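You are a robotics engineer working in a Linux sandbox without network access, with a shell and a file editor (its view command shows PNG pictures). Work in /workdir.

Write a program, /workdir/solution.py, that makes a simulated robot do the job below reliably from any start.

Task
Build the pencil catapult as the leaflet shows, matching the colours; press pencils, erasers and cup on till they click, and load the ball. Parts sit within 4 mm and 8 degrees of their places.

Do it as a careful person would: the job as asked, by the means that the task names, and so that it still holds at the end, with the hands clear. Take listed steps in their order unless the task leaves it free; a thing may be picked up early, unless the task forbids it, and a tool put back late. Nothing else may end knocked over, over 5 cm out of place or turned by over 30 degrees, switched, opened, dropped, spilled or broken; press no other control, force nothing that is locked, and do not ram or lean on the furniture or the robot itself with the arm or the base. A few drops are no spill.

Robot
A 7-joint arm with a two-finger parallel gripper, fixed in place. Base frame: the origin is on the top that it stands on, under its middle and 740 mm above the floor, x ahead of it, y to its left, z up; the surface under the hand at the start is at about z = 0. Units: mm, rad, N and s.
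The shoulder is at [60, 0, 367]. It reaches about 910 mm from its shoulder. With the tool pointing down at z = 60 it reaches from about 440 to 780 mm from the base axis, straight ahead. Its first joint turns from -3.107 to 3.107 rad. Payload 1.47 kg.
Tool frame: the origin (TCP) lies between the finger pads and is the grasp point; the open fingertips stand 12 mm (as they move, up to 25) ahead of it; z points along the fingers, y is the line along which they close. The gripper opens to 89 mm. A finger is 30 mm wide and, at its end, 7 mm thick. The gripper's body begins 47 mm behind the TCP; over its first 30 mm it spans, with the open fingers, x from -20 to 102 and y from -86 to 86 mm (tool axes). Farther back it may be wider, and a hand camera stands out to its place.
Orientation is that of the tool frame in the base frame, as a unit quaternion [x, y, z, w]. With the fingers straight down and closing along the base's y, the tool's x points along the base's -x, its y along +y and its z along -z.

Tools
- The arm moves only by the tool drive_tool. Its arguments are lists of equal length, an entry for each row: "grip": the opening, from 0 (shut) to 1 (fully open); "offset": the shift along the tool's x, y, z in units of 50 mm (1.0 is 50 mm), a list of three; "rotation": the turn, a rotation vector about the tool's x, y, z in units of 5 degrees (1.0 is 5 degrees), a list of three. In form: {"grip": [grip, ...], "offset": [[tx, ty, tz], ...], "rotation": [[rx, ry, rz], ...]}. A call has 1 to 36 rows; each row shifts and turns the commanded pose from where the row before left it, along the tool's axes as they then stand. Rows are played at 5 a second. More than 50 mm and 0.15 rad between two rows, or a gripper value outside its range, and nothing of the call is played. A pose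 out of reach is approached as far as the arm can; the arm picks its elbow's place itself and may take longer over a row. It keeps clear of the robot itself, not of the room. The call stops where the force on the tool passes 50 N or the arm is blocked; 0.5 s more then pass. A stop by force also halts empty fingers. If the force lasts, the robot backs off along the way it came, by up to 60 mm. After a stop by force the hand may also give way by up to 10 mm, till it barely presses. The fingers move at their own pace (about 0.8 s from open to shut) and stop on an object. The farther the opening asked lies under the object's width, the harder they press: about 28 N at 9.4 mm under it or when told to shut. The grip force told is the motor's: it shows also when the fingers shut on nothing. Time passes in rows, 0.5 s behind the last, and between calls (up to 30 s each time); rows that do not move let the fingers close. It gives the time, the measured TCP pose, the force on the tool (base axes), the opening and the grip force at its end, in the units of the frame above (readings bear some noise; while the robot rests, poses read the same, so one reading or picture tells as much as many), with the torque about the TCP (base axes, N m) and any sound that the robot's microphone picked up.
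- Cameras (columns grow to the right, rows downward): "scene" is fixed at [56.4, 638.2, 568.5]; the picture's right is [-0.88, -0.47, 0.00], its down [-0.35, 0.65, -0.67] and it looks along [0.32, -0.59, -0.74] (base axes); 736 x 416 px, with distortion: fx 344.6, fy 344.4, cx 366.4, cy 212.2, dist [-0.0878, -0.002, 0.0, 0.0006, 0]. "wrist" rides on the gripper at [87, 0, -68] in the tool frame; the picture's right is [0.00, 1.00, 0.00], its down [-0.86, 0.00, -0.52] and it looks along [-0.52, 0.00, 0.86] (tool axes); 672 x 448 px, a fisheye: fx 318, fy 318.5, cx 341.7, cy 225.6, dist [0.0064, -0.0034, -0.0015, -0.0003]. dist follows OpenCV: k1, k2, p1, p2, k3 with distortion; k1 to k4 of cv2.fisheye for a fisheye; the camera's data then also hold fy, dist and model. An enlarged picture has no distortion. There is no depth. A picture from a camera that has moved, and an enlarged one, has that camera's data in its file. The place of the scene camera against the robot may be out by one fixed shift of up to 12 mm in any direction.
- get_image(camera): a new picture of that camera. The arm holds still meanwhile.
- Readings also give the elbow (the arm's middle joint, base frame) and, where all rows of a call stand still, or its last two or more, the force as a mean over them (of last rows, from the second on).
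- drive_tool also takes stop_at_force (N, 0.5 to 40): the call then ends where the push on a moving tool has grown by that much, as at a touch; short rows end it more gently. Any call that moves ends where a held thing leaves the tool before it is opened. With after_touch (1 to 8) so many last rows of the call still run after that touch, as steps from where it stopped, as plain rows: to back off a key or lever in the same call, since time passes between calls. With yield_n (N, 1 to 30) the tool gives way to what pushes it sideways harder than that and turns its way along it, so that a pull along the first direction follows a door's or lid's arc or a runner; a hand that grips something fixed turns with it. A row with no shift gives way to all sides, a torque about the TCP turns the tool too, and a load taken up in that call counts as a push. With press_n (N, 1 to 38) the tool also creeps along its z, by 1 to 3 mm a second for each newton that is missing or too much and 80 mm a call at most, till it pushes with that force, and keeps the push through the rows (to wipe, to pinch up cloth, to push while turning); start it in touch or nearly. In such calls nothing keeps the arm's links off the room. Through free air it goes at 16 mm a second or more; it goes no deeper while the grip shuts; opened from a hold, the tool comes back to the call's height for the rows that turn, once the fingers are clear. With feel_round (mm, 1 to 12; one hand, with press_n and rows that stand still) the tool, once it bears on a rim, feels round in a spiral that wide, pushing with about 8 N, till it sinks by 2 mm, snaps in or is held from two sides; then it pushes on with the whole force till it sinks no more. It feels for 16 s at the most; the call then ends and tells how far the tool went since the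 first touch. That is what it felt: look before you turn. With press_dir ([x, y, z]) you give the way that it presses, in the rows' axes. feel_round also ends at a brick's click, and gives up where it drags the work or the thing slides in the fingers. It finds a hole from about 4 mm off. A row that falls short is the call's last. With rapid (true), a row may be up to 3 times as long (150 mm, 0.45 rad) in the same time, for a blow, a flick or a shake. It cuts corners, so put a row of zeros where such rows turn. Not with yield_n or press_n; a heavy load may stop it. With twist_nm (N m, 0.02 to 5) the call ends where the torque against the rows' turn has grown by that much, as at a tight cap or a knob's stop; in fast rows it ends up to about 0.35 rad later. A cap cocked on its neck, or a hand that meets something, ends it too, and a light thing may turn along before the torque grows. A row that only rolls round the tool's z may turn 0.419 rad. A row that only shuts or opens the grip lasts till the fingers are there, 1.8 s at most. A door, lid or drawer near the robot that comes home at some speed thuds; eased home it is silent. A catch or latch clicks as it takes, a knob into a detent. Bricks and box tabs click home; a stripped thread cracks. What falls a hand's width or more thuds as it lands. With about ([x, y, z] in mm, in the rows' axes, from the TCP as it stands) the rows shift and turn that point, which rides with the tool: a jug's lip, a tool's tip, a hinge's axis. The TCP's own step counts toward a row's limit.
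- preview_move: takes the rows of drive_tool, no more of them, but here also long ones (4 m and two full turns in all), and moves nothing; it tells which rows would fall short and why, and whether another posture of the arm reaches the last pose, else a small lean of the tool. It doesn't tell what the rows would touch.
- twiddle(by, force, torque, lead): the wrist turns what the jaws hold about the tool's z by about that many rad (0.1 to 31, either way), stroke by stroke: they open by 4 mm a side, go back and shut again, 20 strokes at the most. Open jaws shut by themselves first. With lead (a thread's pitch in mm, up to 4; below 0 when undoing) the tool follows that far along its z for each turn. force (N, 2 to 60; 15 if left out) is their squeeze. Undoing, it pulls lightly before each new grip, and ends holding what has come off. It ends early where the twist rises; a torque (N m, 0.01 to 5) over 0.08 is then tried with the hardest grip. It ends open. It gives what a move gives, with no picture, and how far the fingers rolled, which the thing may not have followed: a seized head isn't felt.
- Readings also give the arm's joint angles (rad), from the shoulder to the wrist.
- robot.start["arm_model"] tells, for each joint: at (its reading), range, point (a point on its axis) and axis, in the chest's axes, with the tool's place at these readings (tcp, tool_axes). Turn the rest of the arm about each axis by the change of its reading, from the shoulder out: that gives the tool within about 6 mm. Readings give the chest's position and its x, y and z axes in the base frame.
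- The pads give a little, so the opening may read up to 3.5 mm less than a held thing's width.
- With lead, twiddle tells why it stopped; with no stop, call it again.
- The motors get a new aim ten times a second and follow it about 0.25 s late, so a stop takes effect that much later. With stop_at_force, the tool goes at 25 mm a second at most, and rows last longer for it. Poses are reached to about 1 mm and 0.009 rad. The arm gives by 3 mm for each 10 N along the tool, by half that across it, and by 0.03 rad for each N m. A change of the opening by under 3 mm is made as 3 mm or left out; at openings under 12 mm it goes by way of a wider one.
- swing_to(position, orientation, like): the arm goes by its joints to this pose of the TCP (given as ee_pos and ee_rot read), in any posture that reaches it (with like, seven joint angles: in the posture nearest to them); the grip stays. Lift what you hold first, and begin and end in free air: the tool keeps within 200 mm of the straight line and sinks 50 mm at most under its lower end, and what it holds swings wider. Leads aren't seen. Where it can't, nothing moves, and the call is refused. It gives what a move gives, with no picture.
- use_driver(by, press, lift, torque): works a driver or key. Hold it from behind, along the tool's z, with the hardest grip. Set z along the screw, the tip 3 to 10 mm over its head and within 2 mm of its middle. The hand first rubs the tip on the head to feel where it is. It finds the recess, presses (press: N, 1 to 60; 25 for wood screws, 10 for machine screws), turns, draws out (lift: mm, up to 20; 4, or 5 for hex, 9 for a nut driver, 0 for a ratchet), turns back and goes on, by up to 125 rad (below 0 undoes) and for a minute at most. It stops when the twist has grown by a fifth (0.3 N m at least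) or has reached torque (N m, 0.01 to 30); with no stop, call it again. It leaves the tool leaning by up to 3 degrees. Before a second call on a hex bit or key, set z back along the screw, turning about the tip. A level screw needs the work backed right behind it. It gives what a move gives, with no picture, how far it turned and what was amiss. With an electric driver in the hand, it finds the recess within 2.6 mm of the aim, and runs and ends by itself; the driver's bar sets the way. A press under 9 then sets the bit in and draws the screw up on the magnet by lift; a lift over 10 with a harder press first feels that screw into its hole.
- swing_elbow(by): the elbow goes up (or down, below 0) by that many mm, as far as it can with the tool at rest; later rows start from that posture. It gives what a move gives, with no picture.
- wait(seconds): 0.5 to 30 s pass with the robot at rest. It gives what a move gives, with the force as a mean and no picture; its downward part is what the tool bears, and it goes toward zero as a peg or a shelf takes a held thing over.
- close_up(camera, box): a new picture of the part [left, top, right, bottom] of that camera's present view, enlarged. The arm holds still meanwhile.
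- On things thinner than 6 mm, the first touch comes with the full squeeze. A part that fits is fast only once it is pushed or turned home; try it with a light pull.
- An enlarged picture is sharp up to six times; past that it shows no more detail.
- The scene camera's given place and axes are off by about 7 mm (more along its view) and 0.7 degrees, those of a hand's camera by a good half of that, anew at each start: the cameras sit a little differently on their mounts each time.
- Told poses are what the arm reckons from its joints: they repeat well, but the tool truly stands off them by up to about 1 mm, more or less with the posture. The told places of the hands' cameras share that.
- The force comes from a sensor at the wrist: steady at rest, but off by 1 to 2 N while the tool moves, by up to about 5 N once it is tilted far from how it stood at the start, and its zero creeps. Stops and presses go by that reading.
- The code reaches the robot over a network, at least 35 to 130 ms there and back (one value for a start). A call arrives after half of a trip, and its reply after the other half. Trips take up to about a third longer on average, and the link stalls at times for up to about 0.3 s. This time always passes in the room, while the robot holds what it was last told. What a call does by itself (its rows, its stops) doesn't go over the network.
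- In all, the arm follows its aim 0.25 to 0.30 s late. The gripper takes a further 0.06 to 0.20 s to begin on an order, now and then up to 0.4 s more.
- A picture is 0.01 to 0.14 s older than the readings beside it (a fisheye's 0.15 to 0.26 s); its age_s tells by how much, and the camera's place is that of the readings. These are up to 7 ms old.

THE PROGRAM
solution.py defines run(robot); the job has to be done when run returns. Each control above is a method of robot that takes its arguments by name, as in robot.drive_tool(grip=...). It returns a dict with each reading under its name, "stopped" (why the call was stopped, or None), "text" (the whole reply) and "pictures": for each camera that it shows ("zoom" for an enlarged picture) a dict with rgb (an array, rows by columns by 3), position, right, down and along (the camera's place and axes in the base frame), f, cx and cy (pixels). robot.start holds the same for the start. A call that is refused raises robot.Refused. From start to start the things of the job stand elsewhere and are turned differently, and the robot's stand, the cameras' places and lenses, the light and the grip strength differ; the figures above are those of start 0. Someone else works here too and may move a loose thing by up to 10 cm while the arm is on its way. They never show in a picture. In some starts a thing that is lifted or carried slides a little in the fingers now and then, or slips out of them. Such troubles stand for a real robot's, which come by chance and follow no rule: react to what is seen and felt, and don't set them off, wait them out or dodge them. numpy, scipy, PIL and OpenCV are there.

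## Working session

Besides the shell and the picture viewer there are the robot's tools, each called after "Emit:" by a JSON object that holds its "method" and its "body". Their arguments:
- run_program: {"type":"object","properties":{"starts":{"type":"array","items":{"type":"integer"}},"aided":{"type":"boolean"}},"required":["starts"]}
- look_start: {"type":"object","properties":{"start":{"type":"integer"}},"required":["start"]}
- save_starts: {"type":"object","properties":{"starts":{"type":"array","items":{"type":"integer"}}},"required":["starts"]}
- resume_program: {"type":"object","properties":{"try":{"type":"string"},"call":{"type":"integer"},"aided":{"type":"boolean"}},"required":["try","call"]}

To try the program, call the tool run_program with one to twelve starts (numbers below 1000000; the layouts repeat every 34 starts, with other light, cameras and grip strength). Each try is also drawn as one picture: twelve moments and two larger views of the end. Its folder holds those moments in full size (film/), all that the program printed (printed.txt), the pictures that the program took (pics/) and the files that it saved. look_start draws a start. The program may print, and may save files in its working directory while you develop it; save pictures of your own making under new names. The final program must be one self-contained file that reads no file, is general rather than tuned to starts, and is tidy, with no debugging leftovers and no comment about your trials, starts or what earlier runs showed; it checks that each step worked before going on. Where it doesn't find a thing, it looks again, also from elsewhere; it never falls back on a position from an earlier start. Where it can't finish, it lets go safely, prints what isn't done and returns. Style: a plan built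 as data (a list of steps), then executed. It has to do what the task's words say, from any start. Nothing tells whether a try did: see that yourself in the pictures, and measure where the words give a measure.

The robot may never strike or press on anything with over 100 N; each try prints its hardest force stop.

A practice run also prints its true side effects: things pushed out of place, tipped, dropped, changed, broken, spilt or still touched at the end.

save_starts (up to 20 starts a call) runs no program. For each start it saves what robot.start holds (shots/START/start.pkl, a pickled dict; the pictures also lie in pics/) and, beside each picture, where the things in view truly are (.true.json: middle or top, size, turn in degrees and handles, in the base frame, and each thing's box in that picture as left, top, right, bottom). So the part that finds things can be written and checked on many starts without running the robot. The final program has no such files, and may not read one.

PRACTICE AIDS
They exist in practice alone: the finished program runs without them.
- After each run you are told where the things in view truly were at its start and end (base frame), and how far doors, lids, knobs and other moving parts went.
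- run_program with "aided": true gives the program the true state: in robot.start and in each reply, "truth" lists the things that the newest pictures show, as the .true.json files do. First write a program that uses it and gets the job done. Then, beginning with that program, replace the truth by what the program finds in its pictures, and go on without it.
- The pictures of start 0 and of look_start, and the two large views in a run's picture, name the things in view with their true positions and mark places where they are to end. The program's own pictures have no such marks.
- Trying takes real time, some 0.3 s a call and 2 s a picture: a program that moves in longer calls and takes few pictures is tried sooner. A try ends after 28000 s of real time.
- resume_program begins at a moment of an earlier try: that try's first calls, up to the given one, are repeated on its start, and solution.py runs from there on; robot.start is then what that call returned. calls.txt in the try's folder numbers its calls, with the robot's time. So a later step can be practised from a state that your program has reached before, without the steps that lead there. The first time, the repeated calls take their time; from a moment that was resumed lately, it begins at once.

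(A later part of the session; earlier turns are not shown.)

```bash
cd /workdir; cat src/35_view.py src/37_fit.py src/38_search.py
```

```text
# --------------------------------------------------------------------------------------- pictures

def camera_pose(picture):
    axes = np.column_stack([picture[k] for k in ('right', 'down', 'along')])
    return frame(picture['position'], Rotation.from_matrix(axes).as_matrix())


class View:
    """A picture with its camera, placed in the kit's frame by the arm's present calibration."""

    def __init__(self, picture, arm, told=None, on_hand=True):
        self.arm, self.on_hand = arm, on_hand
        self.rgb = cv2.GaussianBlur(picture['rgb'].astype(np.float32), (0, 0), 0.7)
        self.told = camera_pose(picture) if told is None else told
        self.tool, self.opening = arm.told, arm.opening
        self.focal = np.array([picture['f'], picture.get('fy', picture['f'])])
        self.centre = np.array([picture['cx'], picture['cy']])
        self.fisheye = picture.get('model') == 'fisheye'
        self.dist = np.array(picture.get('dist', np.zeros(5)), float)

    @property
    def pose(self):
        pose = inverse(self.arm.kit) @ self.told
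        return pose @ self.arm.camera_error if self.on_hand else pose

    @property
    def eye(self):
        return self.pose[:3, 3]

    def project(self, points):
        return self.project_local(apply(inverse(self.pose), points))

    def project_local(self, local):
        flat, depth, k = local[..., :2], local[..., 2:], self.dist
        if self.fisheye:
            radius = norm(flat)[..., None] + 1e-9
            a = np.arctan2(radius, depth)
            return flat / radius * a * np.polyval([*k[3::-1], 1], a * a) * self.focal + self.centre
        flat = flat / np.maximum(depth, 1)
        square = np.minimum((flat ** 2).sum(-1, keepdims=True), 3)
        return flat * (1 + k[0] * square + k[1] * square ** 2) * self.focal + self.centre

    def rays(self, pixels):
        pixels = np.array(pixels, float).reshape(-1, 1, 2)
        matrix = np.array([[self.focal[0], 0, self.centre[0]], [0, self.focal[1], self.centre[1]], [0, 0, 1]])
        undistort = cv2.fisheye.undistortPoints if self.fisheye else cv2.undistortPoints
        flat = undistort(pixels, matrix, self.dist).reshape(-1, 2)
        return unit(np.c_[flat, np.ones(len(flat))]) @ self.pose[:3, :3].T

    def on_level(self, pixels, z):
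        rays = self.rays(pixels)
        return self.eye + rays * ((z - self.eye[2]) / np.minimum(rays[:, 2:], -0.05))

    def contains(self, pixels, border=3):
        size = np.array(self.rgb.shape[1::-1])
        inside = ((pixels > border) & (pixels < size - 1 - border)).all(-1)
        return inside & (norm((pixels - self.centre) / self.focal) < 1.03) if self.fisheye else inside

    def mm_per_pixel(self, point):
        return norm(point - self.eye) / self.focal[0]

    def screened(self, points, screens):
        """Which points lie behind the fingers or the given obstacles."""
        hidden = screens.hides(self.eye, points) if screens else np.zeros(len(points), bool)
        if self.on_hand:
            to_tool = inverse(self.tool) @ self.arm.kit
            hidden |= Hand.screen(round(self.opening)).hides(apply(to_tool, self.eye), apply(to_tool, points), 0)
        return hidden


def sample(image, pixels):
    pixels = np.asarray(pixels, np.float32)
    return cv2.remap(image, pixels[..., 0], pixels[..., 1], cv2.INTER_LINEAR, borderMode=cv2.BORDER_REPLICATE)


def blobs(mask):
    """The middles and areas of a mask's connected pieces."""
    _, _, stats, middles = cv2.connectedComponentsWithStats(mask.astype(np.uint8), connectivity=4)
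    return middles[1:], stats[1:, cv2.CC_STAT_AREA]


def spot_sockets(view):
    """The kit's pose in the view's frame from the pattern of its coloured rings, or None."""
    hue, saturation, _ = cv2.split(cv2.cvtColor(view.rgb / 255, cv2.COLOR_RGB2HSV))
    ranges = {'blue': (222, 22, 0.5), 'green': (145, 35, 0.3), 'yellow': (55, 22, 0.5), 'red': (0, 22, 0.35)}
    spots = []
    for colour in SOCKETS:
        middle, spread, least = ranges[colour]
        tinted = abs((hue - middle + 180) % 360 - 180) < spread
        middles, areas = map(np.concatenate, zip(*[blobs(tinted & (saturation > least * k)) for k in (1, 0.65)]))
        if not (areas > 8).any():
            return None
        places = view.on_level(middles[areas > 8], BASE_TOP)
        sizes = areas[areas > 8] * view.mm_per_pixel(places) ** 2 / abs(unit(places - view.eye)[:, 2])
        spots.append(places[(sizes > 150) & (sizes < 1100)] @ [1, 1j, 0])
    pattern = np.array(list(SOCKETS.values())) @ [1, 1j]
    best, least = None, 4
    for first, second in itertools.product(spots[0], spots[3]):
        spin = (second - first) / (pattern[3] - pattern[0])
        if abs(abs(spin) - 1) < 0.08 and len(spots[1]) and len(spots[2]):
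            origin = first - spin * pattern[0]
            miss = max(abs(spots[k] - origin - spin * pattern[k]).min() for k in (1, 2))
            if miss < least:
                best, least = frame((origin.real, origin.imag, 0), turn(UP, np.angle(spin, deg=True))), miss
    return best


def ring_middle(view, middle):
    """The pixel of a ring's middle, from its outer edge; None if the edge is not seen as a circle."""
    middle, spokes = np.array(middle, float), circle(1, 0, 48)
    design = np.c_[spokes[:, :2], np.ones(len(spokes))]
    for span in (4.5, 2.5, 1.6):
        radii = RING_RADIUS + np.linspace(-span, span, 19)
        colours = sample(view.rgb, view.project(middle + spokes[:, None] * radii[:, None]))
        colours = colours / (colours.sum(2, keepdims=True) + 1) if span > 4 else colours
        slope = norm(np.diff(colours, axis=1))
        weight = np.maximum(slope - 0.6 * slope.max(1, keepdims=True), 0) + 1e-9
        edges = weight @ (radii[1:] + radii[:-1]) / 2 / weight.sum(1)
        fit = least_squares(lambda x: design @ x - edges, [0, 0, RING_RADIUS], loss='cauchy', f_scale=0.25)
        middle[:2] += fit.x[:2]
    good = np.percentile(abs(fit.fun), 70) < 0.4 and abs(fit.x[2] - RING_RADIUS) < 0.7
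    return view.project(middle) if good else None


def strongest_step(slope, offsets):
    """For each row of slopes, the place of its peak to a fraction of a step."""
    peak = slope[:, 1:-1].argmax(1) + 1
    before, top, after = (np.take_along_axis(slope, (peak + k)[:, None], 1)[:, 0] for k in (-1, 0, 1))
    between = np.clip(0.5 * (before - after) / np.minimum(before - 2 * top + after, -1e-9), -1, 1)
    return offsets[peak] + between * (offsets[1] - offsets[0]), top


def finger_edges(arm, views):
    """Points on the open fingers' outline (tool frame), with their pixels and the outline's normals there."""
    y, tip = views[0].opening / 2, fingertip(views[0].opening)
    lines = [((-10, y, tip - 0.25), (8, y, tip - 0.25), (0, -1, 0)),
             ((-14.8, y, tip - 8), (-14.8, y, tip - 32), (0, -1, 0)),
             ((14.7, y + 3, tip - 0.6), (14.7, y + 5.5, tip - 0.6), (0, 0, 1))]
    grey = np.mean([view.rgb.mean(2) for view in views], 0)
    to_camera, offsets, found = inverse(arm.mount @ arm.camera_error), np.arange(-8, 8.1, 0.5), []
    for (start, end, outward), side in itertools.product(lines, ([1, 1, 1], [1, -1, 1])):
        points = np.linspace(start, end, 5) * side
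        pixels, beyond = (views[0].project_local(apply(to_camera, points + np.multiply(outward, side) * by))
                          for by in (0, 1))
        along = unit(pixels[-1] - pixels[0])
        normal = unit(beyond[2] - pixels[2] - along * ((beyond[2] - pixels[2]) @ along))
        profile = sample(grey, pixels[:, None] + offsets[:, None] * normal)
        places, _ = strongest_step(np.gradient(profile, axis=1), offsets)
        found += [(point, pixel + place * normal, normal) for point, pixel, place in zip(points, pixels, places)]
    return [np.array(column) for column in zip(*found)]


def calibrate(arm, views, with_fingers=False):
    """Fits the kit's pose and the hand camera's mounting error to the rings and the fingers."""
    rings = np.array([(*place, BASE_TOP) for place in SOCKETS.values()], float)
    seen = []
    for view in views:
        offset = spot_sockets(view)
        for ring in rings:
            pixel = ring_middle(view, ring if offset is None else apply(offset, ring))
            if pixel is not None:
                seen.append((view, ring, pixel, view.mm_per_pixel(ring)))
    if len(seen) < 3:
        raise Trouble('the sockets are not in sight')
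    mounts = np.array([inverse(view.tool) @ view.told for view in views])
    arm.mount = frame(mounts[:, :3, 3].mean(0), Rotation.from_matrix(mounts[:, :3, :3]).mean().as_matrix())
    if with_fingers:
        points, pixels, normals = finger_edges(arm, views)

    def poses(x):
        return arm.kit @ frame(x[:3], turn(UP, x[3])), nudge(np.r_[x[4:7], np.radians(x[7:])])

    def misses(x):
        kit, error = poses(x)
        found = [(v.project_local(apply(inverse(v.told @ error) @ kit, ring)) - pixel) * scale / 0.3
                 for v, ring, pixel, scale in seen]
        if with_fingers:
            off = views[0].project_local(apply(inverse(arm.mount @ error), points)) - pixels
            found.append((off * normals).sum(1) / 0.4)
        return np.r_[np.concatenate(found), kit[2, 3] / 0.7, x[4:7] / 4, x[7:] / 0.4]

    fit = least_squares(misses, np.zeros(10), loss='soft_l1', f_scale=2)
    arm.kit, arm.camera_error = poses(fit.x)


# ------------------------------------------------------------------ fitting shapes to the pictures

# The ranges of log(red / green), log(blue / green) and log(brightness / that of the base's top).
COLOURS = {'red': ((0.5, 9), (-0.45, 0.3), (-2.6, 9)), 'green': ((-9, -0.5), (-1.3, -0.18), (-2.6, 9)),
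           'blue': ((-9, -0.1), (0.36, 9), (-2.6, 9)), 'yellow': ((-0.12, 0.24), (-9, -0.66), (-2.2, 9)),
           'orange': ((0.33, 0.9), (-9, -0.5), (-2.2, 9)), 'cork': ((0.09, 0.22), (-0.55, -0.3), (-1.5, 0.2)),
           'wood': ((-0.05, 0.14), (-0.4, -0.12), (-1.4, 0.5)), 'white': ((-0.15, -0.04), (-0.08, 0.08), (-0.7, 0.8)),
           'black': ((-0.16, 0), (-0.1, 0.1), (-9, -1.05)), 'bore': ((-0.3, 0.3), (-0.4, 0.2), (-9, -1.8)),
           'hole': ((-0.35, 0.35), (-0.7, 0.2), (-9, -0.85))}
# How much wider those ranges are from close by for the glossy tubes, which mirror what is around them.
MIRRORED = np.array([(-0.5, 0.5), (-0.6, 0.7), (0, 0.5)])
GROUND = Obstacles(FLOORS + RESTS)


def tones(rgb):
    """Two hues and the brightness, as logarithms, of white-balanced colours. In the dark, hues fade to grey."""
    logs = np.log(rgb + 4)
    level = logs.mean(-1, keepdims=True) - np.log(140)
    hues, slack = logs[..., ::2] - logs[..., 1:2], 0.4 * np.clip(-1.35 - level, 0, 0.7)
    return np.concatenate([hues - np.clip(hues - (-0.09, 0), -slack, slack), level], -1)


def likeness(tone, ranges):
    outside = np.maximum(np.maximum(ranges[..., 0] - tone, tone - ranges[..., 1]), 0)
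    soft = np.array([0.05, 0.07, 0.35]) + 0.25 * np.clip(abs(ranges).min(-1), 0, 0.5) * [1, 1, 0]
    return np.exp(-0.5 * ((outside / soft) ** 2).sum(-1))


def outline(shape, pose, view, screens):
    """A shape's visible edges: points in its frame, outward normals in the picture, colour ranges, which are rims."""
    to_camera = inverse(view.pose) @ pose
    eye = inverse(to_camera)[:3, 3]

    def flat(points):
        local = apply(to_camera, points)
        return local[:, :2] / np.maximum(local[:, 2:], 5)

    loops = [corners[cv2.convexHull(flat(corners).astype(np.float32), returnPoints=False)[:, 0]]
             for corners, _ in shape.hulls]
    curves = [(np.vstack([loop, loop[:1]]), colour) for loop, (_, colour) in zip(loops, shape.hulls)]
    curves += [(rim.path, rim.colour) for rim in shape.rims if unit(eye - rim.path.mean(0))[2] * rim.side > 0.25]
    points, ways, ranges, rims = [], [], [], []
    for k, (path, colour) in enumerate(curves):
        sides = np.diff(path, axis=0)
        run = np.r_[0, np.cumsum(norm(np.diff(flat(path), axis=0)))] * norm(eye - path.mean(0))
        count = int(np.clip(run[-1] / 2.2, 8, 90))
        index, share = np.divmod(np.interp((np.arange(count) + 0.5) / count * run[-1], run, range(len(run))), 1)
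        found = path[index.astype(int)] + share[:, None] * sides[index.astype(int)]
        free = np.ones(count, bool)
        for other in (loops[:k] + loops[k + 1:] if k < len(loops) else ()):
            way, off = unit(flat(np.roll(other, -1, 0)) - flat(other)), flat(found)[:, None] - flat(other)
            free &= (way[:, 0] * off[..., 1] - way[:, 1] * off[..., 0]).min(1) < -0.7 / norm(eye)
        points.append(found[free])
        ways.append(unit(sides[index.astype(int)][free]))
        ranges.append(np.tile(COLOURS[colour], (free.sum(), 1, 1)))
        rims.append(np.full(free.sum(), k >= len(loops)))
    points, ways, ranges, rims = map(np.concatenate, (points, ways, ranges, rims))
    if shape is TUBE and not view.fisheye:
        ranges, rims = ranges + MIRRORED, np.ones_like(rims)
    pixels = view.project_local(apply(to_camera, points))
    normals = unit(view.project_local(apply(to_camera, points + 0.1 * ways)) - pixels)[:, ::-1] * [1, -1]
    seen = view.contains(pixels) & (apply(to_camera, points)[:, 2] > 10)
    seen &= ~view.screened(apply(pose, points), screens)
    return points[seen], normals[seen], ranges[seen], rims[seen]


def edge_scores(view, pixels, normals, ranges, rims, span):
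    """Offsets along the normals (pixels), and how much each looks like the part's edge (0 to 1)."""
    step = max(0.5, span / 16)
    reach, gap = int(max(span / step, 4)), int(np.ceil(1.4 / step))
    offsets = np.arange(-reach - gap, reach + gap + 1) * step
    tone = tones(sample(view.rgb, pixels[:, None] + offsets[:, None] * normals[:, None]) * view.arm.gains)
    like = likeness(tone, ranges[:, None])
    level = np.exp(tone[..., 2:] / 2)
    look = np.concatenate([tone[..., :2] * level * 1.3, level * 1.4], -1)
    inner, outer = slice(0, -2 * gap), slice(2 * gap, None)
    contrast = norm(look[:, inner] - look[:, outer])
    scores = contrast ** 2 / (contrast ** 2 + 0.1 ** 2) * like[:, inner] * (1 - np.where(rims, 0.2, 0.6)[:, None] * like[:, outer])
    sharp = norm(np.gradient(look, axis=1))[:, gap:-gap] * 2 * gap
    peaks = cv2.dilate(sharp, np.ones((1, 2 * gap + 1)))
    return offsets[gap:-gap], scores * (sharp / (peaks + 1e-9)) ** 3


@dataclass
class Fit:
    """A pose, the share of its outline that lies on edges (in all, and in the worst view), and that outline's size."""
    pose: np.ndarray
    support: float = 0
    worst: float = 0
    count: int = 0

    def merit(self, shape):
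        """The support, with a little favour for the right way up."""
        up = abs(self.pose[2, 2]) if shape.reversible else self.pose[2, 2]
        return self.support + 0.04 * (np.sign(up) if abs(up) > 0.97 else 0)


def fit_shape(shape, pose, views, screens, spans, freedom, pivot=None, resting=False):
    """Draws a shape's outline onto the edges in the views, looking within spans (mm) one after another.

    freedom: how far it is likely to be off along (mm) and about (degrees) the pivot's axes.
    resting: whether it lies on the ground.
    """
    pivot = frame(apply(pose, shape.middle)) if pivot is None else pivot
    start, state = pose, np.zeros(6)
    freedom = np.array(freedom) * np.repeat([1, np.pi / 180], 3)

    def posed(six):
        return pivot @ nudge(six) @ inverse(pivot) @ start

    for span in spans:
        pose, nudged = posed(state), [posed(state + d) for d in np.eye(6) * 1e-3]
        lines = []
        for view in views:
            points, normals, ranges, rims = outline(shape, pose, view, screens)
            if len(points):
                scale, pixels = view.mm_per_pixel(apply(pose, shape.middle)), view.project(apply(pose, points))
                moved = view.project(np.array([apply(p, points) for p in nudged]))
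                offsets, scores = edge_scores(view, pixels, normals, ranges, rims, span / scale)
                lines.append((((moved - pixels) * normals).sum(2).T * 1e3 * scale, offsets * scale, scores, scale))
        if not lines:
            return Fit(pose)
        change = np.zeros(6)
        if resting:
            gaps = GROUND.distances(apply(pose, shape.skin)).min(0)
            low = shape.skin[gaps < gaps.min() + 4]
            gaps, *lifted = (GROUND.distances(apply(p, low)).min(0) for p in [pose] + nudged)
            lifts = (np.array(lifted) - gaps).T * 1e3
        for width in span * np.array([0.6, 0.5, 0.4, 0.3, 0.25, 0.2]):
            gram, pull = np.diag(freedom ** -2.), -state / freedom ** 2
            for slopes, offsets, scores, scale in lines:
                spread = max(width, 0.8 * scale)
                weights = scores ** 2 * np.exp(-0.5 * ((offsets - (slopes @ change)[:, None]) / spread) ** 2)
                best = weights.max(1)
                trust = best / (best + 0.1) / (0.3 + spread) ** 2
                gram += slopes.T * trust @ slopes
                pull += slopes.T * trust @ (weights @ offsets / (weights.sum(1) + 1e-12))
            if resting:
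                now = gaps + lifts @ change
                touching = now <= max(0, now.min())
                trust = touching * 30 / np.sqrt(touching.sum()) / (1 + max(0, now.min() / width) ** 4) / (0.3 + width) ** 2
                gram += lifts.T * trust @ lifts
                pull -= lifts.T * trust @ gaps
            change = np.linalg.solve(gram, pull)
        state += change
    hits = [np.minimum(2 * (scores * (abs(offsets - (slopes @ change)[:, None]) < 0.45 + 0.7 * scale)).max(1), 1)
            for slopes, offsets, scores, scale in lines]
    worst = min((part.mean() for part in hits if len(part) >= 12), default=0)
    return Fit(posed(state), np.concatenate(hits).mean(), worst, sum(map(len, hits)))


def grounded(shape, place, axes):
    """The pose in which a shape with these axes rests on the floor, with its middle over a place."""
    height = floor_height(place) - ((shape.corners - shape.middle) @ axes[2]).min()
    return frame((*place[:2], height) - axes @ shape.middle, axes)


def fit_loose(shape, pose, views, screens, good):
    """Fits a loose part near a pose, either way round, and in other attitudes too unless its support is good."""
    def best(poses):
        fits = [fit_shape(shape, start, views, screens, (7, 4, 2, 1.2, 0.8), (6, 6, 4, 15, 15, 15), resting=True)
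                for start in poses]
        return max(fits, key=lambda fit: fit.merit(shape))

    def both_ways(pose):
        return [pose, pose @ shape.about_middle(turn(EX, 180))][:2 - shape.reversible]

    fit = best(both_ways(pose))
    if fit.support >= good or shape is BALL:
        return fit
    place = apply(fit.pose, shape.middle)
    if shape.round:
        leans = [turn(UP, yaw) @ turn(EY, lean) for yaw in range(0, 360, 45) for lean in (50, 90, 130)[:3 - shape.reversible]]
        others = [grounded(shape, place, np.eye(3))] + [frame(place - axes @ shape.middle, axes) for axes in leans]
    else:
        level = turn(UP, np.degrees(np.arctan2(fit.pose[1, 0], fit.pose[0, 0])))
        others = [grounded(shape, place, level @ turn(EX, roll)) for roll in (0, 90, 180, 270)]
    return best(both_ways(best([fit.pose] + others).pose))


class Volume:
    """Cells over the table, with the share of the views in which each shows each colour."""
    CELL = 3

    def __init__(self, views, solids, low, high):
        self.low = np.array(low, float)
        self.size = ((high - self.low) // self.CELL + 1).astype(int)
        self.strides = np.array([1, self.size[0], self.size[0] * self.size[1]])
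        self.cells = np.indices(self.size[::-1]).reshape(3, -1)[::-1].T
        self.points = (self.low + self.cells * self.CELL).astype(np.float32)
        self.votes = {colour: np.zeros(len(self.cells), np.float32) for colour in COLOURS}
        seen, obstacles = np.full(len(self.cells), 2e-6, np.float32), Obstacles(solids)
        for view in views:
            distance = norm(self.points - view.eye)
            some = np.flatnonzero(distance < 560)
            pixels = view.project(self.points[some])
            inside = view.contains(pixels)
            some, (x, y) = some[inside], np.rint(pixels[inside]).astype(int).T
            visible = distance[some] < self.depths(view, obstacles)[y // 4, x // 4] + 1
            some, x, y = some[visible], x[visible], y[visible]
            weight = distance[some] ** -2
            seen[some] += weight
            tone = tones(view.rgb * view.arm.gains).astype(np.float32)
            for colour, ranges in COLOURS.items():
                low, high = np.transpose(ranges) + np.outer([-1, 1], [0.03, 0.04, 0.1])
                self.votes[colour][some] += weight * (cv2.inRange(tone, low, high)[y, x] > 0)
        for votes in self.votes.values():
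            votes /= seen

    @staticmethod
    def depths(view, obstacles):
        """For every fourth pixel, the distance to the first known thing; 0 on the fingers."""
        rows, columns = np.mgrid[1.5:view.rgb.shape[0]:4, 1.5:view.rgb.shape[1]:4]
        ends = view.eye + 600 * view.rays(np.c_[columns.ravel(), rows.ravel()])
        depths = 600 * obstacles.free_share(view.eye, ends) * ~view.screened(ends, None)
        return cv2.erode(depths.reshape(rows.shape), np.ones((2, 2)))

    @staticmethod
    @functools.cache
    def template(shape):
        """Points about the shape's middle that should show a colour, or not: (points, colour, weight)."""
        lattice = np.random.default_rng(0).uniform(shape.corners.min(0) - 8, shape.corners.max(0) + 8, (20000, 3))
        depth = Obstacles(shape.solids).distances(lattice).min(0)
        groups, inside = [(lattice[(depth > 4) & (depth < 8)][:50], shape.colour, -0.7)], depth < -1.3
        holes = [rim.path.mean(0) for rim in shape.rims if shape.spins == 2 and len(rim.path) > 2]
        for x, y, _ in holes:
            inside &= norm(lattice[:, :2] - (x, y)) > 9
        for colour in {colour for _, colour in shape.hulls}:
            within = [((lattice > c.min(0)) & (lattice < c.max(0))).all(1) for c, own in shape.hulls if own == colour]
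            groups.append((lattice[inside & np.any(within, 0)][:40], colour, 1 if colour == shape.colour else 0.3))
        for x, y, z in holes:
            groups += [(circle(2.5, z, 5, x, y), 'hole', 0.3), (circle(9, z, 8, x, y), 'hole', -0.3)]
        return [(points - shape.middle, colour, weight) for points, colour, weight in groups]

    @staticmethod
    def attitudes(shape):
        """The ways in which a shape can stand, lie or lean."""
        if shape is BALL:
            return [np.eye(3)]
        if not shape.round:
            return [turn(UP, yaw) @ turn(EX, roll) for yaw in range(0, 360 // shape.spins, 12)
                    for roll in (0, 90, 180, 270)[:4 - 2 * shape.reversible]]
        leans = [turn(UP, yaw) @ turn(EY, lean) for yaw in range(0, 360, 15)
                 for lean in (90, 68, 40, 112, 140)[:5 - 2 * shape.reversible]]
        return [np.eye(3), turn(EY, 180)][:2 - shape.reversible] + leans

    def match(self, shape, cells, axes):
        return sum(weight * self.votes[colour].take(
            cells[:, None] + np.rint(points @ axes.T / self.CELL).astype(int) @ self.strides, mode='clip').mean(1)
            for points, colour, weight in self.template(shape))

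    def score(self, shape, pose):
        cell = np.rint((apply(pose, shape.middle) - self.low) / self.CELL).astype(int) @ self.strides
        return self.match(shape, np.array([cell]), pose[:3, :3])[0]

    def guesses(self, shape, solids, count):
        """The poses at which a shape fits the colours best, away from the known solids."""
        votes = self.votes[shape.colour]
        seeds = np.flatnonzero((votes > 0.45) & (self.cells.sum(1) % 2 == 0))
        if len(seeds) > 6000:
            seeds = seeds[(self.cells[seeds, 0] % 2 == 0) & (self.points[seeds, 2] < 42)]
        if not len(seeds):
            return []
        obstacles = Obstacles(solids)
        seeds = seeds[obstacles.distances(self.points[seeds]).min(0) > 2]
        floors = floor_height(self.points[seeds])
        rise = np.where(obstacles.distances(self.points[seeds]).min(0) < self.points[seeds, 2] - floors - 1, 99, 4)
        found = []
        for axes in self.attitudes(shape):
            bottoms = self.points[seeds, 2] + ((shape.corners - shape.middle) @ axes[2]).min()
            some = seeds[(bottoms > -3) & (bottoms - floors > -3 - 20 * (0.1 < abs(axes[2, 2]) < 0.9)) & (bottoms - floors < rise)]
            score = self.match(shape, some, axes)
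            found += [(score[k], self.points[some[k]], axes) for k in np.argsort(-score)[:60] if score[k] > 0.2]
        chosen = []
        for _, place, axes in sorted(found, key=lambda option: -option[0]):
            near = [other for at, other in chosen if norm(at - place) < 16]
            main = 2 if shape.round else 0
            if len(near) < 2 and all(angle(other[:, main], axes[:, main]) > 35
                                     or angle(other[:, 2], axes[:, 2]) > 35 for other in near):
                chosen.append((place, axes))
            if len(chosen) == count:
                break
        standing = [grounded(shape, place, np.eye(3)) for place, axes in chosen if shape.round and axes[2, 2] < 1]
        return [frame(place - axes @ shape.middle, axes) for place, axes in chosen] + standing
```

```bash
cd /workdir; cat build.sh mk.sh dev/common.py dev/main.py dev/lg.sh dev/ed.py
```

```text
#!/bin/bash
cd /workdir; cat src/*.py > solution.py
if [ -n "$1" ]; then cat dev/common.py >> solution.py; for f in "$@"; do cat dev/$f.py >> solution.py; done; fi
python3 -m py_compile solution.py
#!/bin/bash
# mk.sh [until] [run ckpt]: dev build, optionally resumed
cd /workdir; ./build.sh main $EXTRA
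[ -n "$1" ] && echo "UNTIL=$1" >> solution.py
[ -n "$2" ] && echo "RESUME='$(cat runs/$2/ck$3.txt)'" >> solution.py && grep "checkpoint $3 " runs/$2/log.txt
true

# ---- development only
import pickle, time, traceback
LOG = open('log.txt', 'w')
def log(*a):
    print(*a, file=LOG, flush=True)
np.set_printoptions(precision=2, suppress=True, linewidth=200)
RECORD = []
_view_init = View.__init__
def _vi(self, picture, arm, told=None, on_hand=True):
    _view_init(self, picture, arm, told, on_hand)
    self.raw = picture
    if told is None:
        self.number = len(RECORD)
        RECORD.append(dict(picture=picture, tool=arm.told, opening=arm.opening, on_hand=on_hand, clock=arm.reply['clock']))
View.__init__ = _vi
_swing = Arm.swing
LASTERR=['']
def _sw(self, joints, goal=None):
    q0=self.joints; s = _swing(self, joints, goal)
    if not s: log('  swing REFUSED', q0, joints, LASTERR[0])
    else: log(f"   swing t={self.reply['clock']} {self.pose[:3,3].round(1)} q={self.joints} dq={abs(self.joints-joints).max():.2f} op={self.opening}")
    return s
Arm.swing = _sw
_drive = Arm.drive
def _dr(self, rows, rest=0, **g):
    s = _drive(self, rows, rest, **g)
    extra = [l for l in self.reply['text'].splitlines() if l.split(':')[0] not in ('clock','ee_pos','ee_rot','contact_force','torque','opening','gripper_force','mean force','joint angles','elbow','chest position','chest axes',"joints allow a turn about the tool's z of")]
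    log(f"   drive t={self.reply['clock']} n={len(rows['grip'])} {g or ''} {self.pose[:3,3].round(1)} F={self.force.round(1)} op={self.opening} g={self.reply['gripper_force']} {[e[:24] if e.startswith('stopped in row') and 'as was asked' in e else e for e in extra] or ''}")
    return s
Arm.drive = _dr
import sys, base64, zlib
class Counted:
    def __init__(self, robot, n=0): self._r=robot; self.n=n; self.start=robot.start; self.Refused=robot.Refused
    def __getattr__(self, name):
        f=getattr(self._r,name)
        def g(**k):
            self.n+=1
            try: r=f(**k)
            except self.Refused as e: LASTERR[0]=str(e); raise
            if 'truth' in r: self.truth=r['truth']
            return r
        return g
FITS=[]
_fit=fit_shape
def fit_shape(shape,pose,views,screens,spans,freedom,pivot=None,resting=False,**kw):
    f=_fit(shape,pose,views,screens,spans,freedom,pivot,resting,**kw); who=sys._getframe(1).f_code.co_name
    if who=='<listcomp>': who=sys._getframe(2).f_code.co_name
    if who not in ('search','check') or (who=='check' and f.count>=20 and f.support<0.4):
        P=frame(apply(pose,shape.middle)) if pivot is None else pivot; d=inverse(P)@least_change(shape,pose,f.pose)@P
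        log(f"  fit#{len(FITS)} {who} {shape.name} v{[v.number for v in views]} sup={f.support:.2f}/{f.worst:.2f} n={f.count} d={d[:3,3]} {np.degrees(rotvec(d[:3,:3]))} at {f.pose[:3,3]}")
        FITS.append(dict(who=who,shape=shape.name,start=pose,pose=f.pose,views=[v.number for v in views],screens=screens and [(s.pose,s.half,s.rounding) for s in screens.solids],spans=spans,freedom=freedom,pivot=pivot,resting=resting,kw=kw))
    return f
_choose=Builder.choose
def _ch(self,step):
    t=time.time(); p=_choose(self,step); th=p.thing; h=inverse(p.pick.tool)@p.pick.part
    log(f"  plan {'' if p.last else 'REGRIP to '+str(apply(p.place.part,th.shape.middle).round())+str(p.place.part[:3,2])} {th.shape.name} at {th.place.round()} axis {th.pose[:3,2]} c={p.cost:.1f} op={p.pick.opening} pick z{p.pick.tool[:3,2]} place z{p.place.tool[:3,2]} x{p.place.tool[:3,0]} held {h[:3,3].round()} {time.time()-t:.1f}s")
    return p
Builder.choose=_ch
_search=Scene.search
def _se(self,views,*a):
    m=self.missing(); t=time.time(); _search(self,views,*a)
    log(f'  search v{[v.number for v in views]} {time.time()-t:.1f}s', [(x.shape.name, None if x.pose is None else x.place.round().tolist()) for x in m] if len(m)<10 else '')
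Scene.search=_se
_tinit=Trouble.__init__
def _ti(self,*a): _tinit(self,*a); log('  TROUBLE',*a)
Trouble.__init__=_ti
def checkpoint(robot,arm,scene,k):
    st=dict(n=robot.n,k=k,arm={a:b for a,b in arm.__dict__.items() if a not in ('robot','model','lens','reply')},lens={**arm.lens,'rgb':arm.lens['rgb']*0},start={a:b for a,b in START.items() if a not in('pictures','truth')},
        things=[(t.pose,t.last_place,t.fitted) for t in scene.things],steps=[s.thing and scene.things.index(s.thing) for s in PLAN])
    open(f'ck{k}.txt','w').write(base64.b64encode(zlib.compress(pickle.dumps(st))).decode()); log(f'== checkpoint {k} call {robot.n} t={arm.reply["clock"]}')
def save(arm,scene):
    for r in RECORD:
        if isinstance(r['picture']['rgb'],np.ndarray) and r['picture']['rgb'].ndim==3: r['picture']={**r['picture'],'rgb':cv2.imencode('.jpg',r['picture']['rgb'],[1,96,cv2.IMWRITE_JPEG_SAMPLING_FACTOR,cv2.IMWRITE_JPEG_SAMPLING_FACTOR_444])[1]}
    pickle.dump(dict(views=RECORD,kit=arm.kit,error=arm.camera_error,gains=arm.gains,mount=arm.mount,start=START,things=[t.pose for t in scene.things],fits=FITS),open('rec.pkl','wb'))
def boot(robot):
    global START
    if 'RESUME' in globals():
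        st=pickle.loads(zlib.decompress(base64.b64decode(RESUME))); now=robot.start; robot=Counted(robot,st['n'])
        START=robot.start={**st['start'],'pictures':{'wrist':st['lens']}}; arm=Arm(robot); arm.__dict__.update(st['arm']); scene=Scene(arm)
        for t,s in zip(scene.things,st['things']): t.pose,t.last_place,t.fitted=s
        for s,i in zip(PLAN,st['steps']): s.thing=None if i is None else scene.things[i]
        return robot,arm,scene,st['k']
    robot=Counted(robot); START=robot.start; arm=Arm(robot); find_kit(arm); scene=Scene(arm); scene.set_up()
    log('kit',arm.kit[:3,3],arm.camera_error[:3,3],arm.gains,'missing',[t.shape.name for t in scene.missing()])
    return robot,arm,scene,0
def run(robot):
    robot,arm,scene,k0=boot(robot); b=Builder(arm,scene); t0=time.time()
    try:
        for k in range(k0,globals().get('UNTIL',len(PLAN))):
            arm.pause(); checkpoint(robot,arm,scene,k); log('##',PLAN[k]); b.carry_out(PLAN[k])
        arm.pause(); checkpoint(robot,arm,scene,k+1)
    except Exception:
        log(traceback.format_exc()); print(traceback.format_exc()[-300:])
    log('real',time.time()-t0); save(arm,scene)
#!/bin/bash
# lg.sh run [from-pattern] : compact log
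sed -e 's/q=\[[^]]*\] //; s/   drive t=/ d /; s/   swing t=/ s /; s/{.stop_at_force.: \([0-9]*\)}/S\1/; s/  */ /g; s/\[ /[/g; s/ \]/]/g; s/ g=[0-9.]*//' runs/$1/log.txt | awk -v p="$2" 'f||p==""||$0~p{f=1;print}' | cut -c1-${W:-230}
def sub(f,*pairs):
    p='/workdir/'+f; s=open(p).read()
    for a,b in zip(pairs[::2],pairs[1::2]):
        assert a in s,(f,a); s=s.replace(a,b)
    open(p,'w').write(s)
def cut(f,a,b,new):
    p='/workdir/'+f; s=open(p).read(); i=s.index(a); j=s.index(b,i) if b else len(s)
    open(p,'w').write(s[:i]+new+s[j:])
```

```bash
cd /workdir; ls runs | tail -20; dev/lg.sh 019_start1 | grep -v "^ [s] " | tail -120 | cut -c1-200
```

```text
012_start1
013_start1
014_start1
015_start1
016_start1
017_start1
018_start1
019_start1
020_start10
020_start11
020_start12
020_start13
020_start2
020_start3
020_start4
020_start5
020_start6
020_start7
020_start8
020_start9
 TROUBLE no free way to the next pose
 plan red eraser at [-73. -275. 19.] axis [-0.99 0.14 -0.] c=10.5 op=31.4 pick z[0.26 -0.04 -0.97] place z[0.48 -0.84 -0.26] x[-0.13 0.22 -0.97] held [22. -0. 28.] 0.3s
 d 857.6 n=1 [-83.1 -273.7 87.8] F=[-1.2 -0.7 0.1] op=31.3 
 d 858.7 n=2 [-83.1 -273.7 87.8] F=[-1.3 -0.8 0.1] op=31.3 
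 fit#20 measure red eraser v[26, 28] sup=1.00/1.00 n=90 d=[-0.23 -0.59 0.12] [-0.05 -0.33 0.5] at [-55.16 -277.96 19.34]
 fit#21 measure red eraser v[26, 28] sup=0.64/0.63 n=88 d=[2.52 -1.03 0.46] [0.24 1.67 0.01] at [-88.56 -273.37 20.08]
 d 859.7 n=1 [-83.1 -273.7 87.8] F=[-1.2 -1.1 0.2] op=31.3 
 d 862.2 n=2 S6 [-83.8 -274. 40.3] F=[-1.3 -1. 0.4] op=31.3 
 d 863.5 n=1 [-83.9 -274.2 40.3] F=[-1.2 -1.1 0.3] op=12.0 
 d 864.9 n=1 S20 [-83.6 -273.4 62.4] F=[-1.1 -1.2 0.1] op=12.0 
 d 865.8 n=1 [-84.1 -274.5 88.1] F=[-1.6 -0.9 0.] op=12.0 
 swing REFUSED [2.39 0.28 -1.54 2.9 -2.58 -0.09 -2.7] [1.97 0.52 -0.78 2.06 -1.65 1.09 -1.7] it found no way there; nothing moved
 fit#22 measure_hold red eraser v[29] sup=0.96/0.96 n=30 d=[0.77 -0.25 0.56] [0.01 -0.16 -0.03] at [-35.86 2.43 139.14]
 fit#23 measure_hold red eraser v[29] sup=0.96/0.96 n=30 d=[0.87 -0.24 0.59] [0. -0.61 -0.] at [-35.74 2.26 139.09]
 d 875.1 n=1 [-46.6 21.8 160.4] F=[-1.3 -0.4 -0.6] op=12.0 
 d 876.5 n=3 S6 [-46.5 22.1 151.1] F=[-1.6 -0.8 -0.2] op=15.5 
 d 878.6 n=1 S4 [-46.4 22.4 123.3] F=[-1.6 -0.6 0.8] op=15.5 ['stopped in row 1: the fo']
 d 879.8 n=3 [-46.2 22.7 123.1] F=[-2.4 -1.5 9.5] op=15.5 
 d 881.0 n=3 [-46.2 22.8 123.] F=[-1.9 -1.1 11.2] op=15.5 
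 d 882.2 n=3 [-46.1 22.9 122.] F=[-2.8 -2.2 16.5] op=15.5 ['heard: snap']
 d 883.0 n=1 [-46.5 22.7 122.1] F=[-1.5 -1.2 1.1] op=15.5 
 d 884.3 n=1 [-45.9 22.4 121.9] F=[-1.5 -0.7 -0.1] op=23.9 
 d 885.7 n=4 [-46.3 21.7 169.8] F=[-1.4 -0.6 -0.3] op=23.9 
 fit#24 is_in_place red eraser v[30] sup=0.99/0.99 n=46 d=[0.42 0.71 0.38] [-0.3 -0.03 0.] at [-35.57 3.62 92.68]
== checkpoint 17 call 628 t=886.9
## step 8, cup on the arm's peg
 TROUBLE no hold serves for the cup
 search v[31, 32, 33] 1.3s [('cup', [-103.0, 192.0, 21.0])]
 plan cup at [-103. 192. 21.] axis [-0. 0. 1.] c=0.3 op=46.8 pick z[0. -0. -1.] place z[0. 0. -1.] x[0.26 -0.97 0.] held [0. 0. 28.] 32.9s
 d 915.6 n=1 [-85.6 135.1 121.9] F=[-1.1 -1.4 0.2] op=47.2 
 d 916.9 n=3 [-103.2 192.4 86.5] F=[-1.4 -0.9 0.3] op=47.2 
 fit#25 measure cup v[34, 36] sup=0.89/0.86 n=179 d=[0. -0.28 0.01] [-0.01 -0.13 0.] at [-102.61 191.7 11.01]
 fit#26 measure cup v[34, 36] sup=0.75/0.70 n=123 d=[0. -0.46 -0.] [0.01 -0. 0.] at [-102.64 191.53 31.]
 d 918.0 n=1 [-103. 192.2 86.8] F=[-1.1 -1.2 0.] op=47.2 
 d 920.5 n=2 S6 [-102.8 191.8 39.8] F=[-1.2 -1.1 0.4] op=47.2 
 d 921.8 n=1 [-102.9 191.8 39.9] F=[-1.1 -1.4 0.7] op=30.9 
 d 923.3 n=1 S20 [-102.9 191.5 60.9] F=[-0.9 -1.1 0.] op=30.9 
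 d 924.1 n=1 [-103.2 191.4 86.2] F=[-1.4 -1.4 -0.2] op=30.9 
 fit#27 measure_hold cup v[37] sup=0.96/0.96 n=69 d=[0.46 0.5 0.56] [-0.05 0.44 -0.] at [-0.9 83.84 139.05]
 fit#28 measure_hold cup v[37] sup=0.96/0.96 n=69 d=[0.43 0.51 0.61] [-0.06 0.47 0.] at [-0.92 83.86 139.]
 fit#29 sight throwing arm v[38] sup=0.62/0.62 n=22 d=[2.12 0.05 -0.] [-0. 0. -0.06] at [1.41 -26.28 75.74]
 d 928.8 n=1 [1.5 83.9 130.] F=[-1.3 -0.8 0.2] op=30.9 
 d 930.2 n=3 S6 [1.9 83.6 120.5] F=[-1.2 -1.1 0.3] op=30.9 
 d 931.5 n=1 S4 [2. 84.4 115.4] F=[-1.1 -0.8 -0.5] op=30.9 ['heard: snap', 'stopped in row 1: the fo']
 d 932.3 n=1 [0.9 83.9 116.3] F=[-1.4 -0.6 -1.2] op=30.9 
 d 933.5 n=1 [1. 84. 116.4] F=[-1.1 -1.3 0.3] op=39.9 
 d 934.9 n=4 [-0.3 83.3 176.5] F=[-1.2 -1. 0.3] op=39.9 
 fit#30 is_in_place cup v[39] sup=0.98/0.98 n=86 d=[-0.56 0.71 1.42] [-0.44 -0.12 0.] at [0.63 83.75 82.52]
== checkpoint 18 call 661 t=936.2
## step 9, ball in the cup
 plan ball at [-54. -342. 23.] axis [-0.05 -0.08 1.] c=5.4 op=37.4 pick z[-0.5 -0.41 -0.77] place z[0.35 -0.61 -0.71] x[-0.35 0.61 -0.71] held [10. -0. 21.] 1.4s
 d 943.6 n=1 [-88.7 -293.7 127.4] F=[-0.5 -1.2 -0.1] op=36.8 
 d 945.0 n=3 [-49. -339.3 92.3] F=[-1.2 -1.1 -0.2] op=36.8 
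 fit#31 measure ball v[40, 42] sup=0.82/0.81 n=73 d=[-0.63 -0.01 -0.6] [0. 0. 0.] at [-54.35 -342.44 22.]
 d 946.0 n=1 [-49.9 -338.5 91.5] F=[-0.9 -1.1 0.2] op=36.8 
 d 948.5 n=2 S6 [-49.6 -339.1 45.1] F=[-1.2 -1.4 -0.4] op=36.8 
 d 949.5 n=1 [-49.5 -339.1 45.1] F=[-0.9 -1.5 -0.2] op=22.5 
 d 951.0 n=1 S20 [-50. -338.6 66.8] F=[-1. -0.9 -0.2] op=22.5 
 d 951.8 n=1 [-50.4 -339.2 91.9] F=[-1.2 -1.5 -1.] op=22.5 
 fit#32 measure_hold ball v[43] sup=0.80/0.80 n=25 d=[0.46 -0.29 -0.05] [0. 0. 0.] at [-0.39 84.2 150.92]
 fit#33 measure_hold ball v[43] sup=0.79/0.79 n=25 d=[1.53 -0.41 -1.33] [0. 0. 0.] at [-1.33 85.57 151.06]
 fit#34 sight cup v[44] sup=0.91/0.91 n=83 d=[0.63 -0.59 0.01] [-0. -0. 0.] at [1.26 83.16 82.53]
 d 957.9 n=1 [-2.5 89.4 141.8] F=[-1.1 -1.1 -0.3] op=22.5 
 d 959.3 n=3 S6 [-1.9 89.7 132.] F=[-1.1 -0.8 0.1] op=22.5 
 d 960.5 n=1 [-2. 89.6 131.9] F=[-1.2 -1. 0.] op=30.4 
 d 961.9 n=4 [-2.1 89.9 173.4] F=[-1.3 -1. -0.5] op=30.4 
 fit#35 is_in_place ball v[45] sup=0.98/0.98 n=18 d=[0.31 0.2 3.47] [0. 0. 0.] at [1.57 83.37 102.87]
 fit#36 is_in_place ball v[46] sup=0.90/0.90 n=19 d=[0.63 -0.85 3.36] [0. 0. 0.] at [1.89 82.31 102.76]
 fit#37 is_in_place ball v[47] sup=1.00/1.00 n=19 d=[0.32 -0.43 4.01] [0. 0. 0.] at [1.58 82.73 103.41]
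 TROUBLE the ball is not in its place
 search v[48, 49, 50] 1.1s [('ball', None)]
 search v[51, 52, 53, 54, 55, 56, 57, 58] 3.2s [('ball', None)]
 search v[59, 60, 61, 62, 63, 64, 65, 66] 3.4s [('ball', None)]
 TROUBLE the ball is nowhere in sight
 search v[67, 68, 69] 1.2s [('ball', None)]
 search v[70, 71, 72, 73, 74, 75, 76, 77] 3.2s [('ball', None)]
 search v[78, 79, 80, 81, 82, 83, 84, 85] 3.2s [('ball', [90.0, -179.0, 51.0])]
 plan ball at [90. -179. 51.] axis [0.06 0.08 0.99] c=2.6 op=37.4 pick z[-0.06 -0.08 -0.99] place z[0. 0. -1.] x[-0.97 0.26 0.] held [-0. 0. 20.] 131.2s
 d 1136.0 n=1 [138.4 -214.6 139.5] F=[-1.4 -0.6 0.] op=37.2 
 d 1137.3 n=3 [91.3 -177. 104.7] F=[-1.1 -1.3 -0.1] op=37.2 
 fit#38 measure ball v[86, 88] sup=0.10/0.08 n=67 d=[-0.53 0.33 -0.18] [0. 0. 0.] at [89.5 -178.73 50.6]
 TROUBLE the ball is not where it was
 search v[89, 90, 91] 1.1s [('ball', [40.0, -161.0, 76.0])]
 plan ball at [40. -161. 76.] axis [-0.04 -0.14 0.99] c=2.9 op=37.4 pick z[-0.1 -0.08 -0.99] place z[0.18 -0.18 -0.97] x[-0.68 0.68 -0.26] held [2. 0. 20.] 19.4s
 d 1154.1 n=1 [91.7 -194. 166.] F=[-1.2 -1.2 -0.2] op=37.2 
 d 1155.6 n=3 [40.8 -162.2 130.6] F=[-1.1 -1.3 -0.5] op=37.2 
 fit#39 measure ball v[92, 94] sup=0.00/0.00 n=66 d=[0. -0. -0.] [0. 0. 0.] at [40.36 -161.41 76.19]
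 TROUBLE the ball is not where it was
 search v[95, 96, 97] 1.0s [('ball', None)]
 search v[98, 99, 100, 101, 102, 103, 104, 105] 3.1s [('ball', [180.0, -77.0, 42.0])]
 TROUBLE no hold serves for the ball
 search v[106, 107, 108] 1.0s [('ball', [93.0, -205.0, 74.0])]
 plan ball at [93. -205. 74.] axis [0.1 0.1 0.99] c=2.6 op=37.4 pick z[-0.1 -0.1 -0.99] place z[0. 0. -1.] x[-0.97 -0.26 0.] held [0. -0. 20.] 30.6s
 d 1229.6 n=1 [152.3 -219.2 164.7] F=[-1.4 -0.7 -0.5] op=37.2 
 d 1231.0 n=3 [94.4 -202.6 129.6] F=[-1.1 -0.7 -0.7] op=37.2 
 fit#40 measure ball v[109, 111] sup=0.08/0.00 n=66 d=[2.73 4.19 -2.24] [0. 0. 0.] at [95.5 -200.69 71.99]
 TROUBLE the ball is not where it was
Traceback (most recent call last):
 File "solution.py", line 1988, in run
 arm.pause(); checkpoint(robot,arm,scene,k); log('##',PLAN[k]); b.carry_out(PLAN[k])
 ~~~~~~~~~~~^^^^^^^^^
 File "solution.py", line 1895, in carry_out
 raise last
 File "solution.py", line 1891, in carry_out
 return self.install(step)
 ~~~~~~~~~~~~^^^^^^
 File "solution.py", line 1842, in install
 stop = self.fetch(step) if self.thing is None else self.stop_with_hold(step.goals)
 ~~~~~~~~~~^^^^^^
 File "solution.py", line 1686, in fetch
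 if self.pick_up(transfer):
 ~~~~~~~~~~~~^^^^^^^^^^
 File "solution.py", line 1657, in pick_up
 scene.measure(thing, self.look_down_at(thing, pick))
 ~~~~~~~~~~~~~^^^^^^^^^^^^^^^^^^^^^^^^^^^^^^^^^^^^^^^
 File "solution.py", line 1544, in measure
 raise Trouble(f'the {shape.name} is not where it was')
<run_path>.Trouble: the ball is not where it was

real 949.7537002563477
```

```bash
cd /workdir; cat dev/fits.py; python3 dev/fits.py 019_start1 29,27,30,34
```

```text
exec(open('/workdir/dev/offline.py').read())
SH={s.name:s for s in [v for v in list(globals().values()) if isinstance(v,Shape)]+list(PENCIL.values())+list(ERASER.values())+[x for v in list(globals().values()) if isinstance(v,dict) for x in v.values() if isinstance(x,Shape)]}
def screens_of(f): return f['screens'] and Obstacles([Solid(*s) for s in f['screens']])
if __name__=='__main__':
    arm,views,d=load('/workdir/runs/'+sys.argv[1]); ims=[]; size=int(os.environ.get('S',320))
    for k in sys.argv[2].split(','):
        if k[0]=='v': v=views[int(k[1:])]; im=bright(v); ims.append(cv2.resize(im,(size,size*im.shape[0]//im.shape[1]),interpolation=cv2.INTER_AREA)); continue
        f=d['fits'][int(k)]
        for n in f['views']:
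            im=overlay(views[n],SH[f['shape']],f['pose'],screens_of(f),size,10); cv2.putText(im,f"{k} {f['who']} v{n}",(4,14),0,0.45,(255,0,255),1); ims.append(im)
    tile(ims,int(os.environ.get('C',4)))
```

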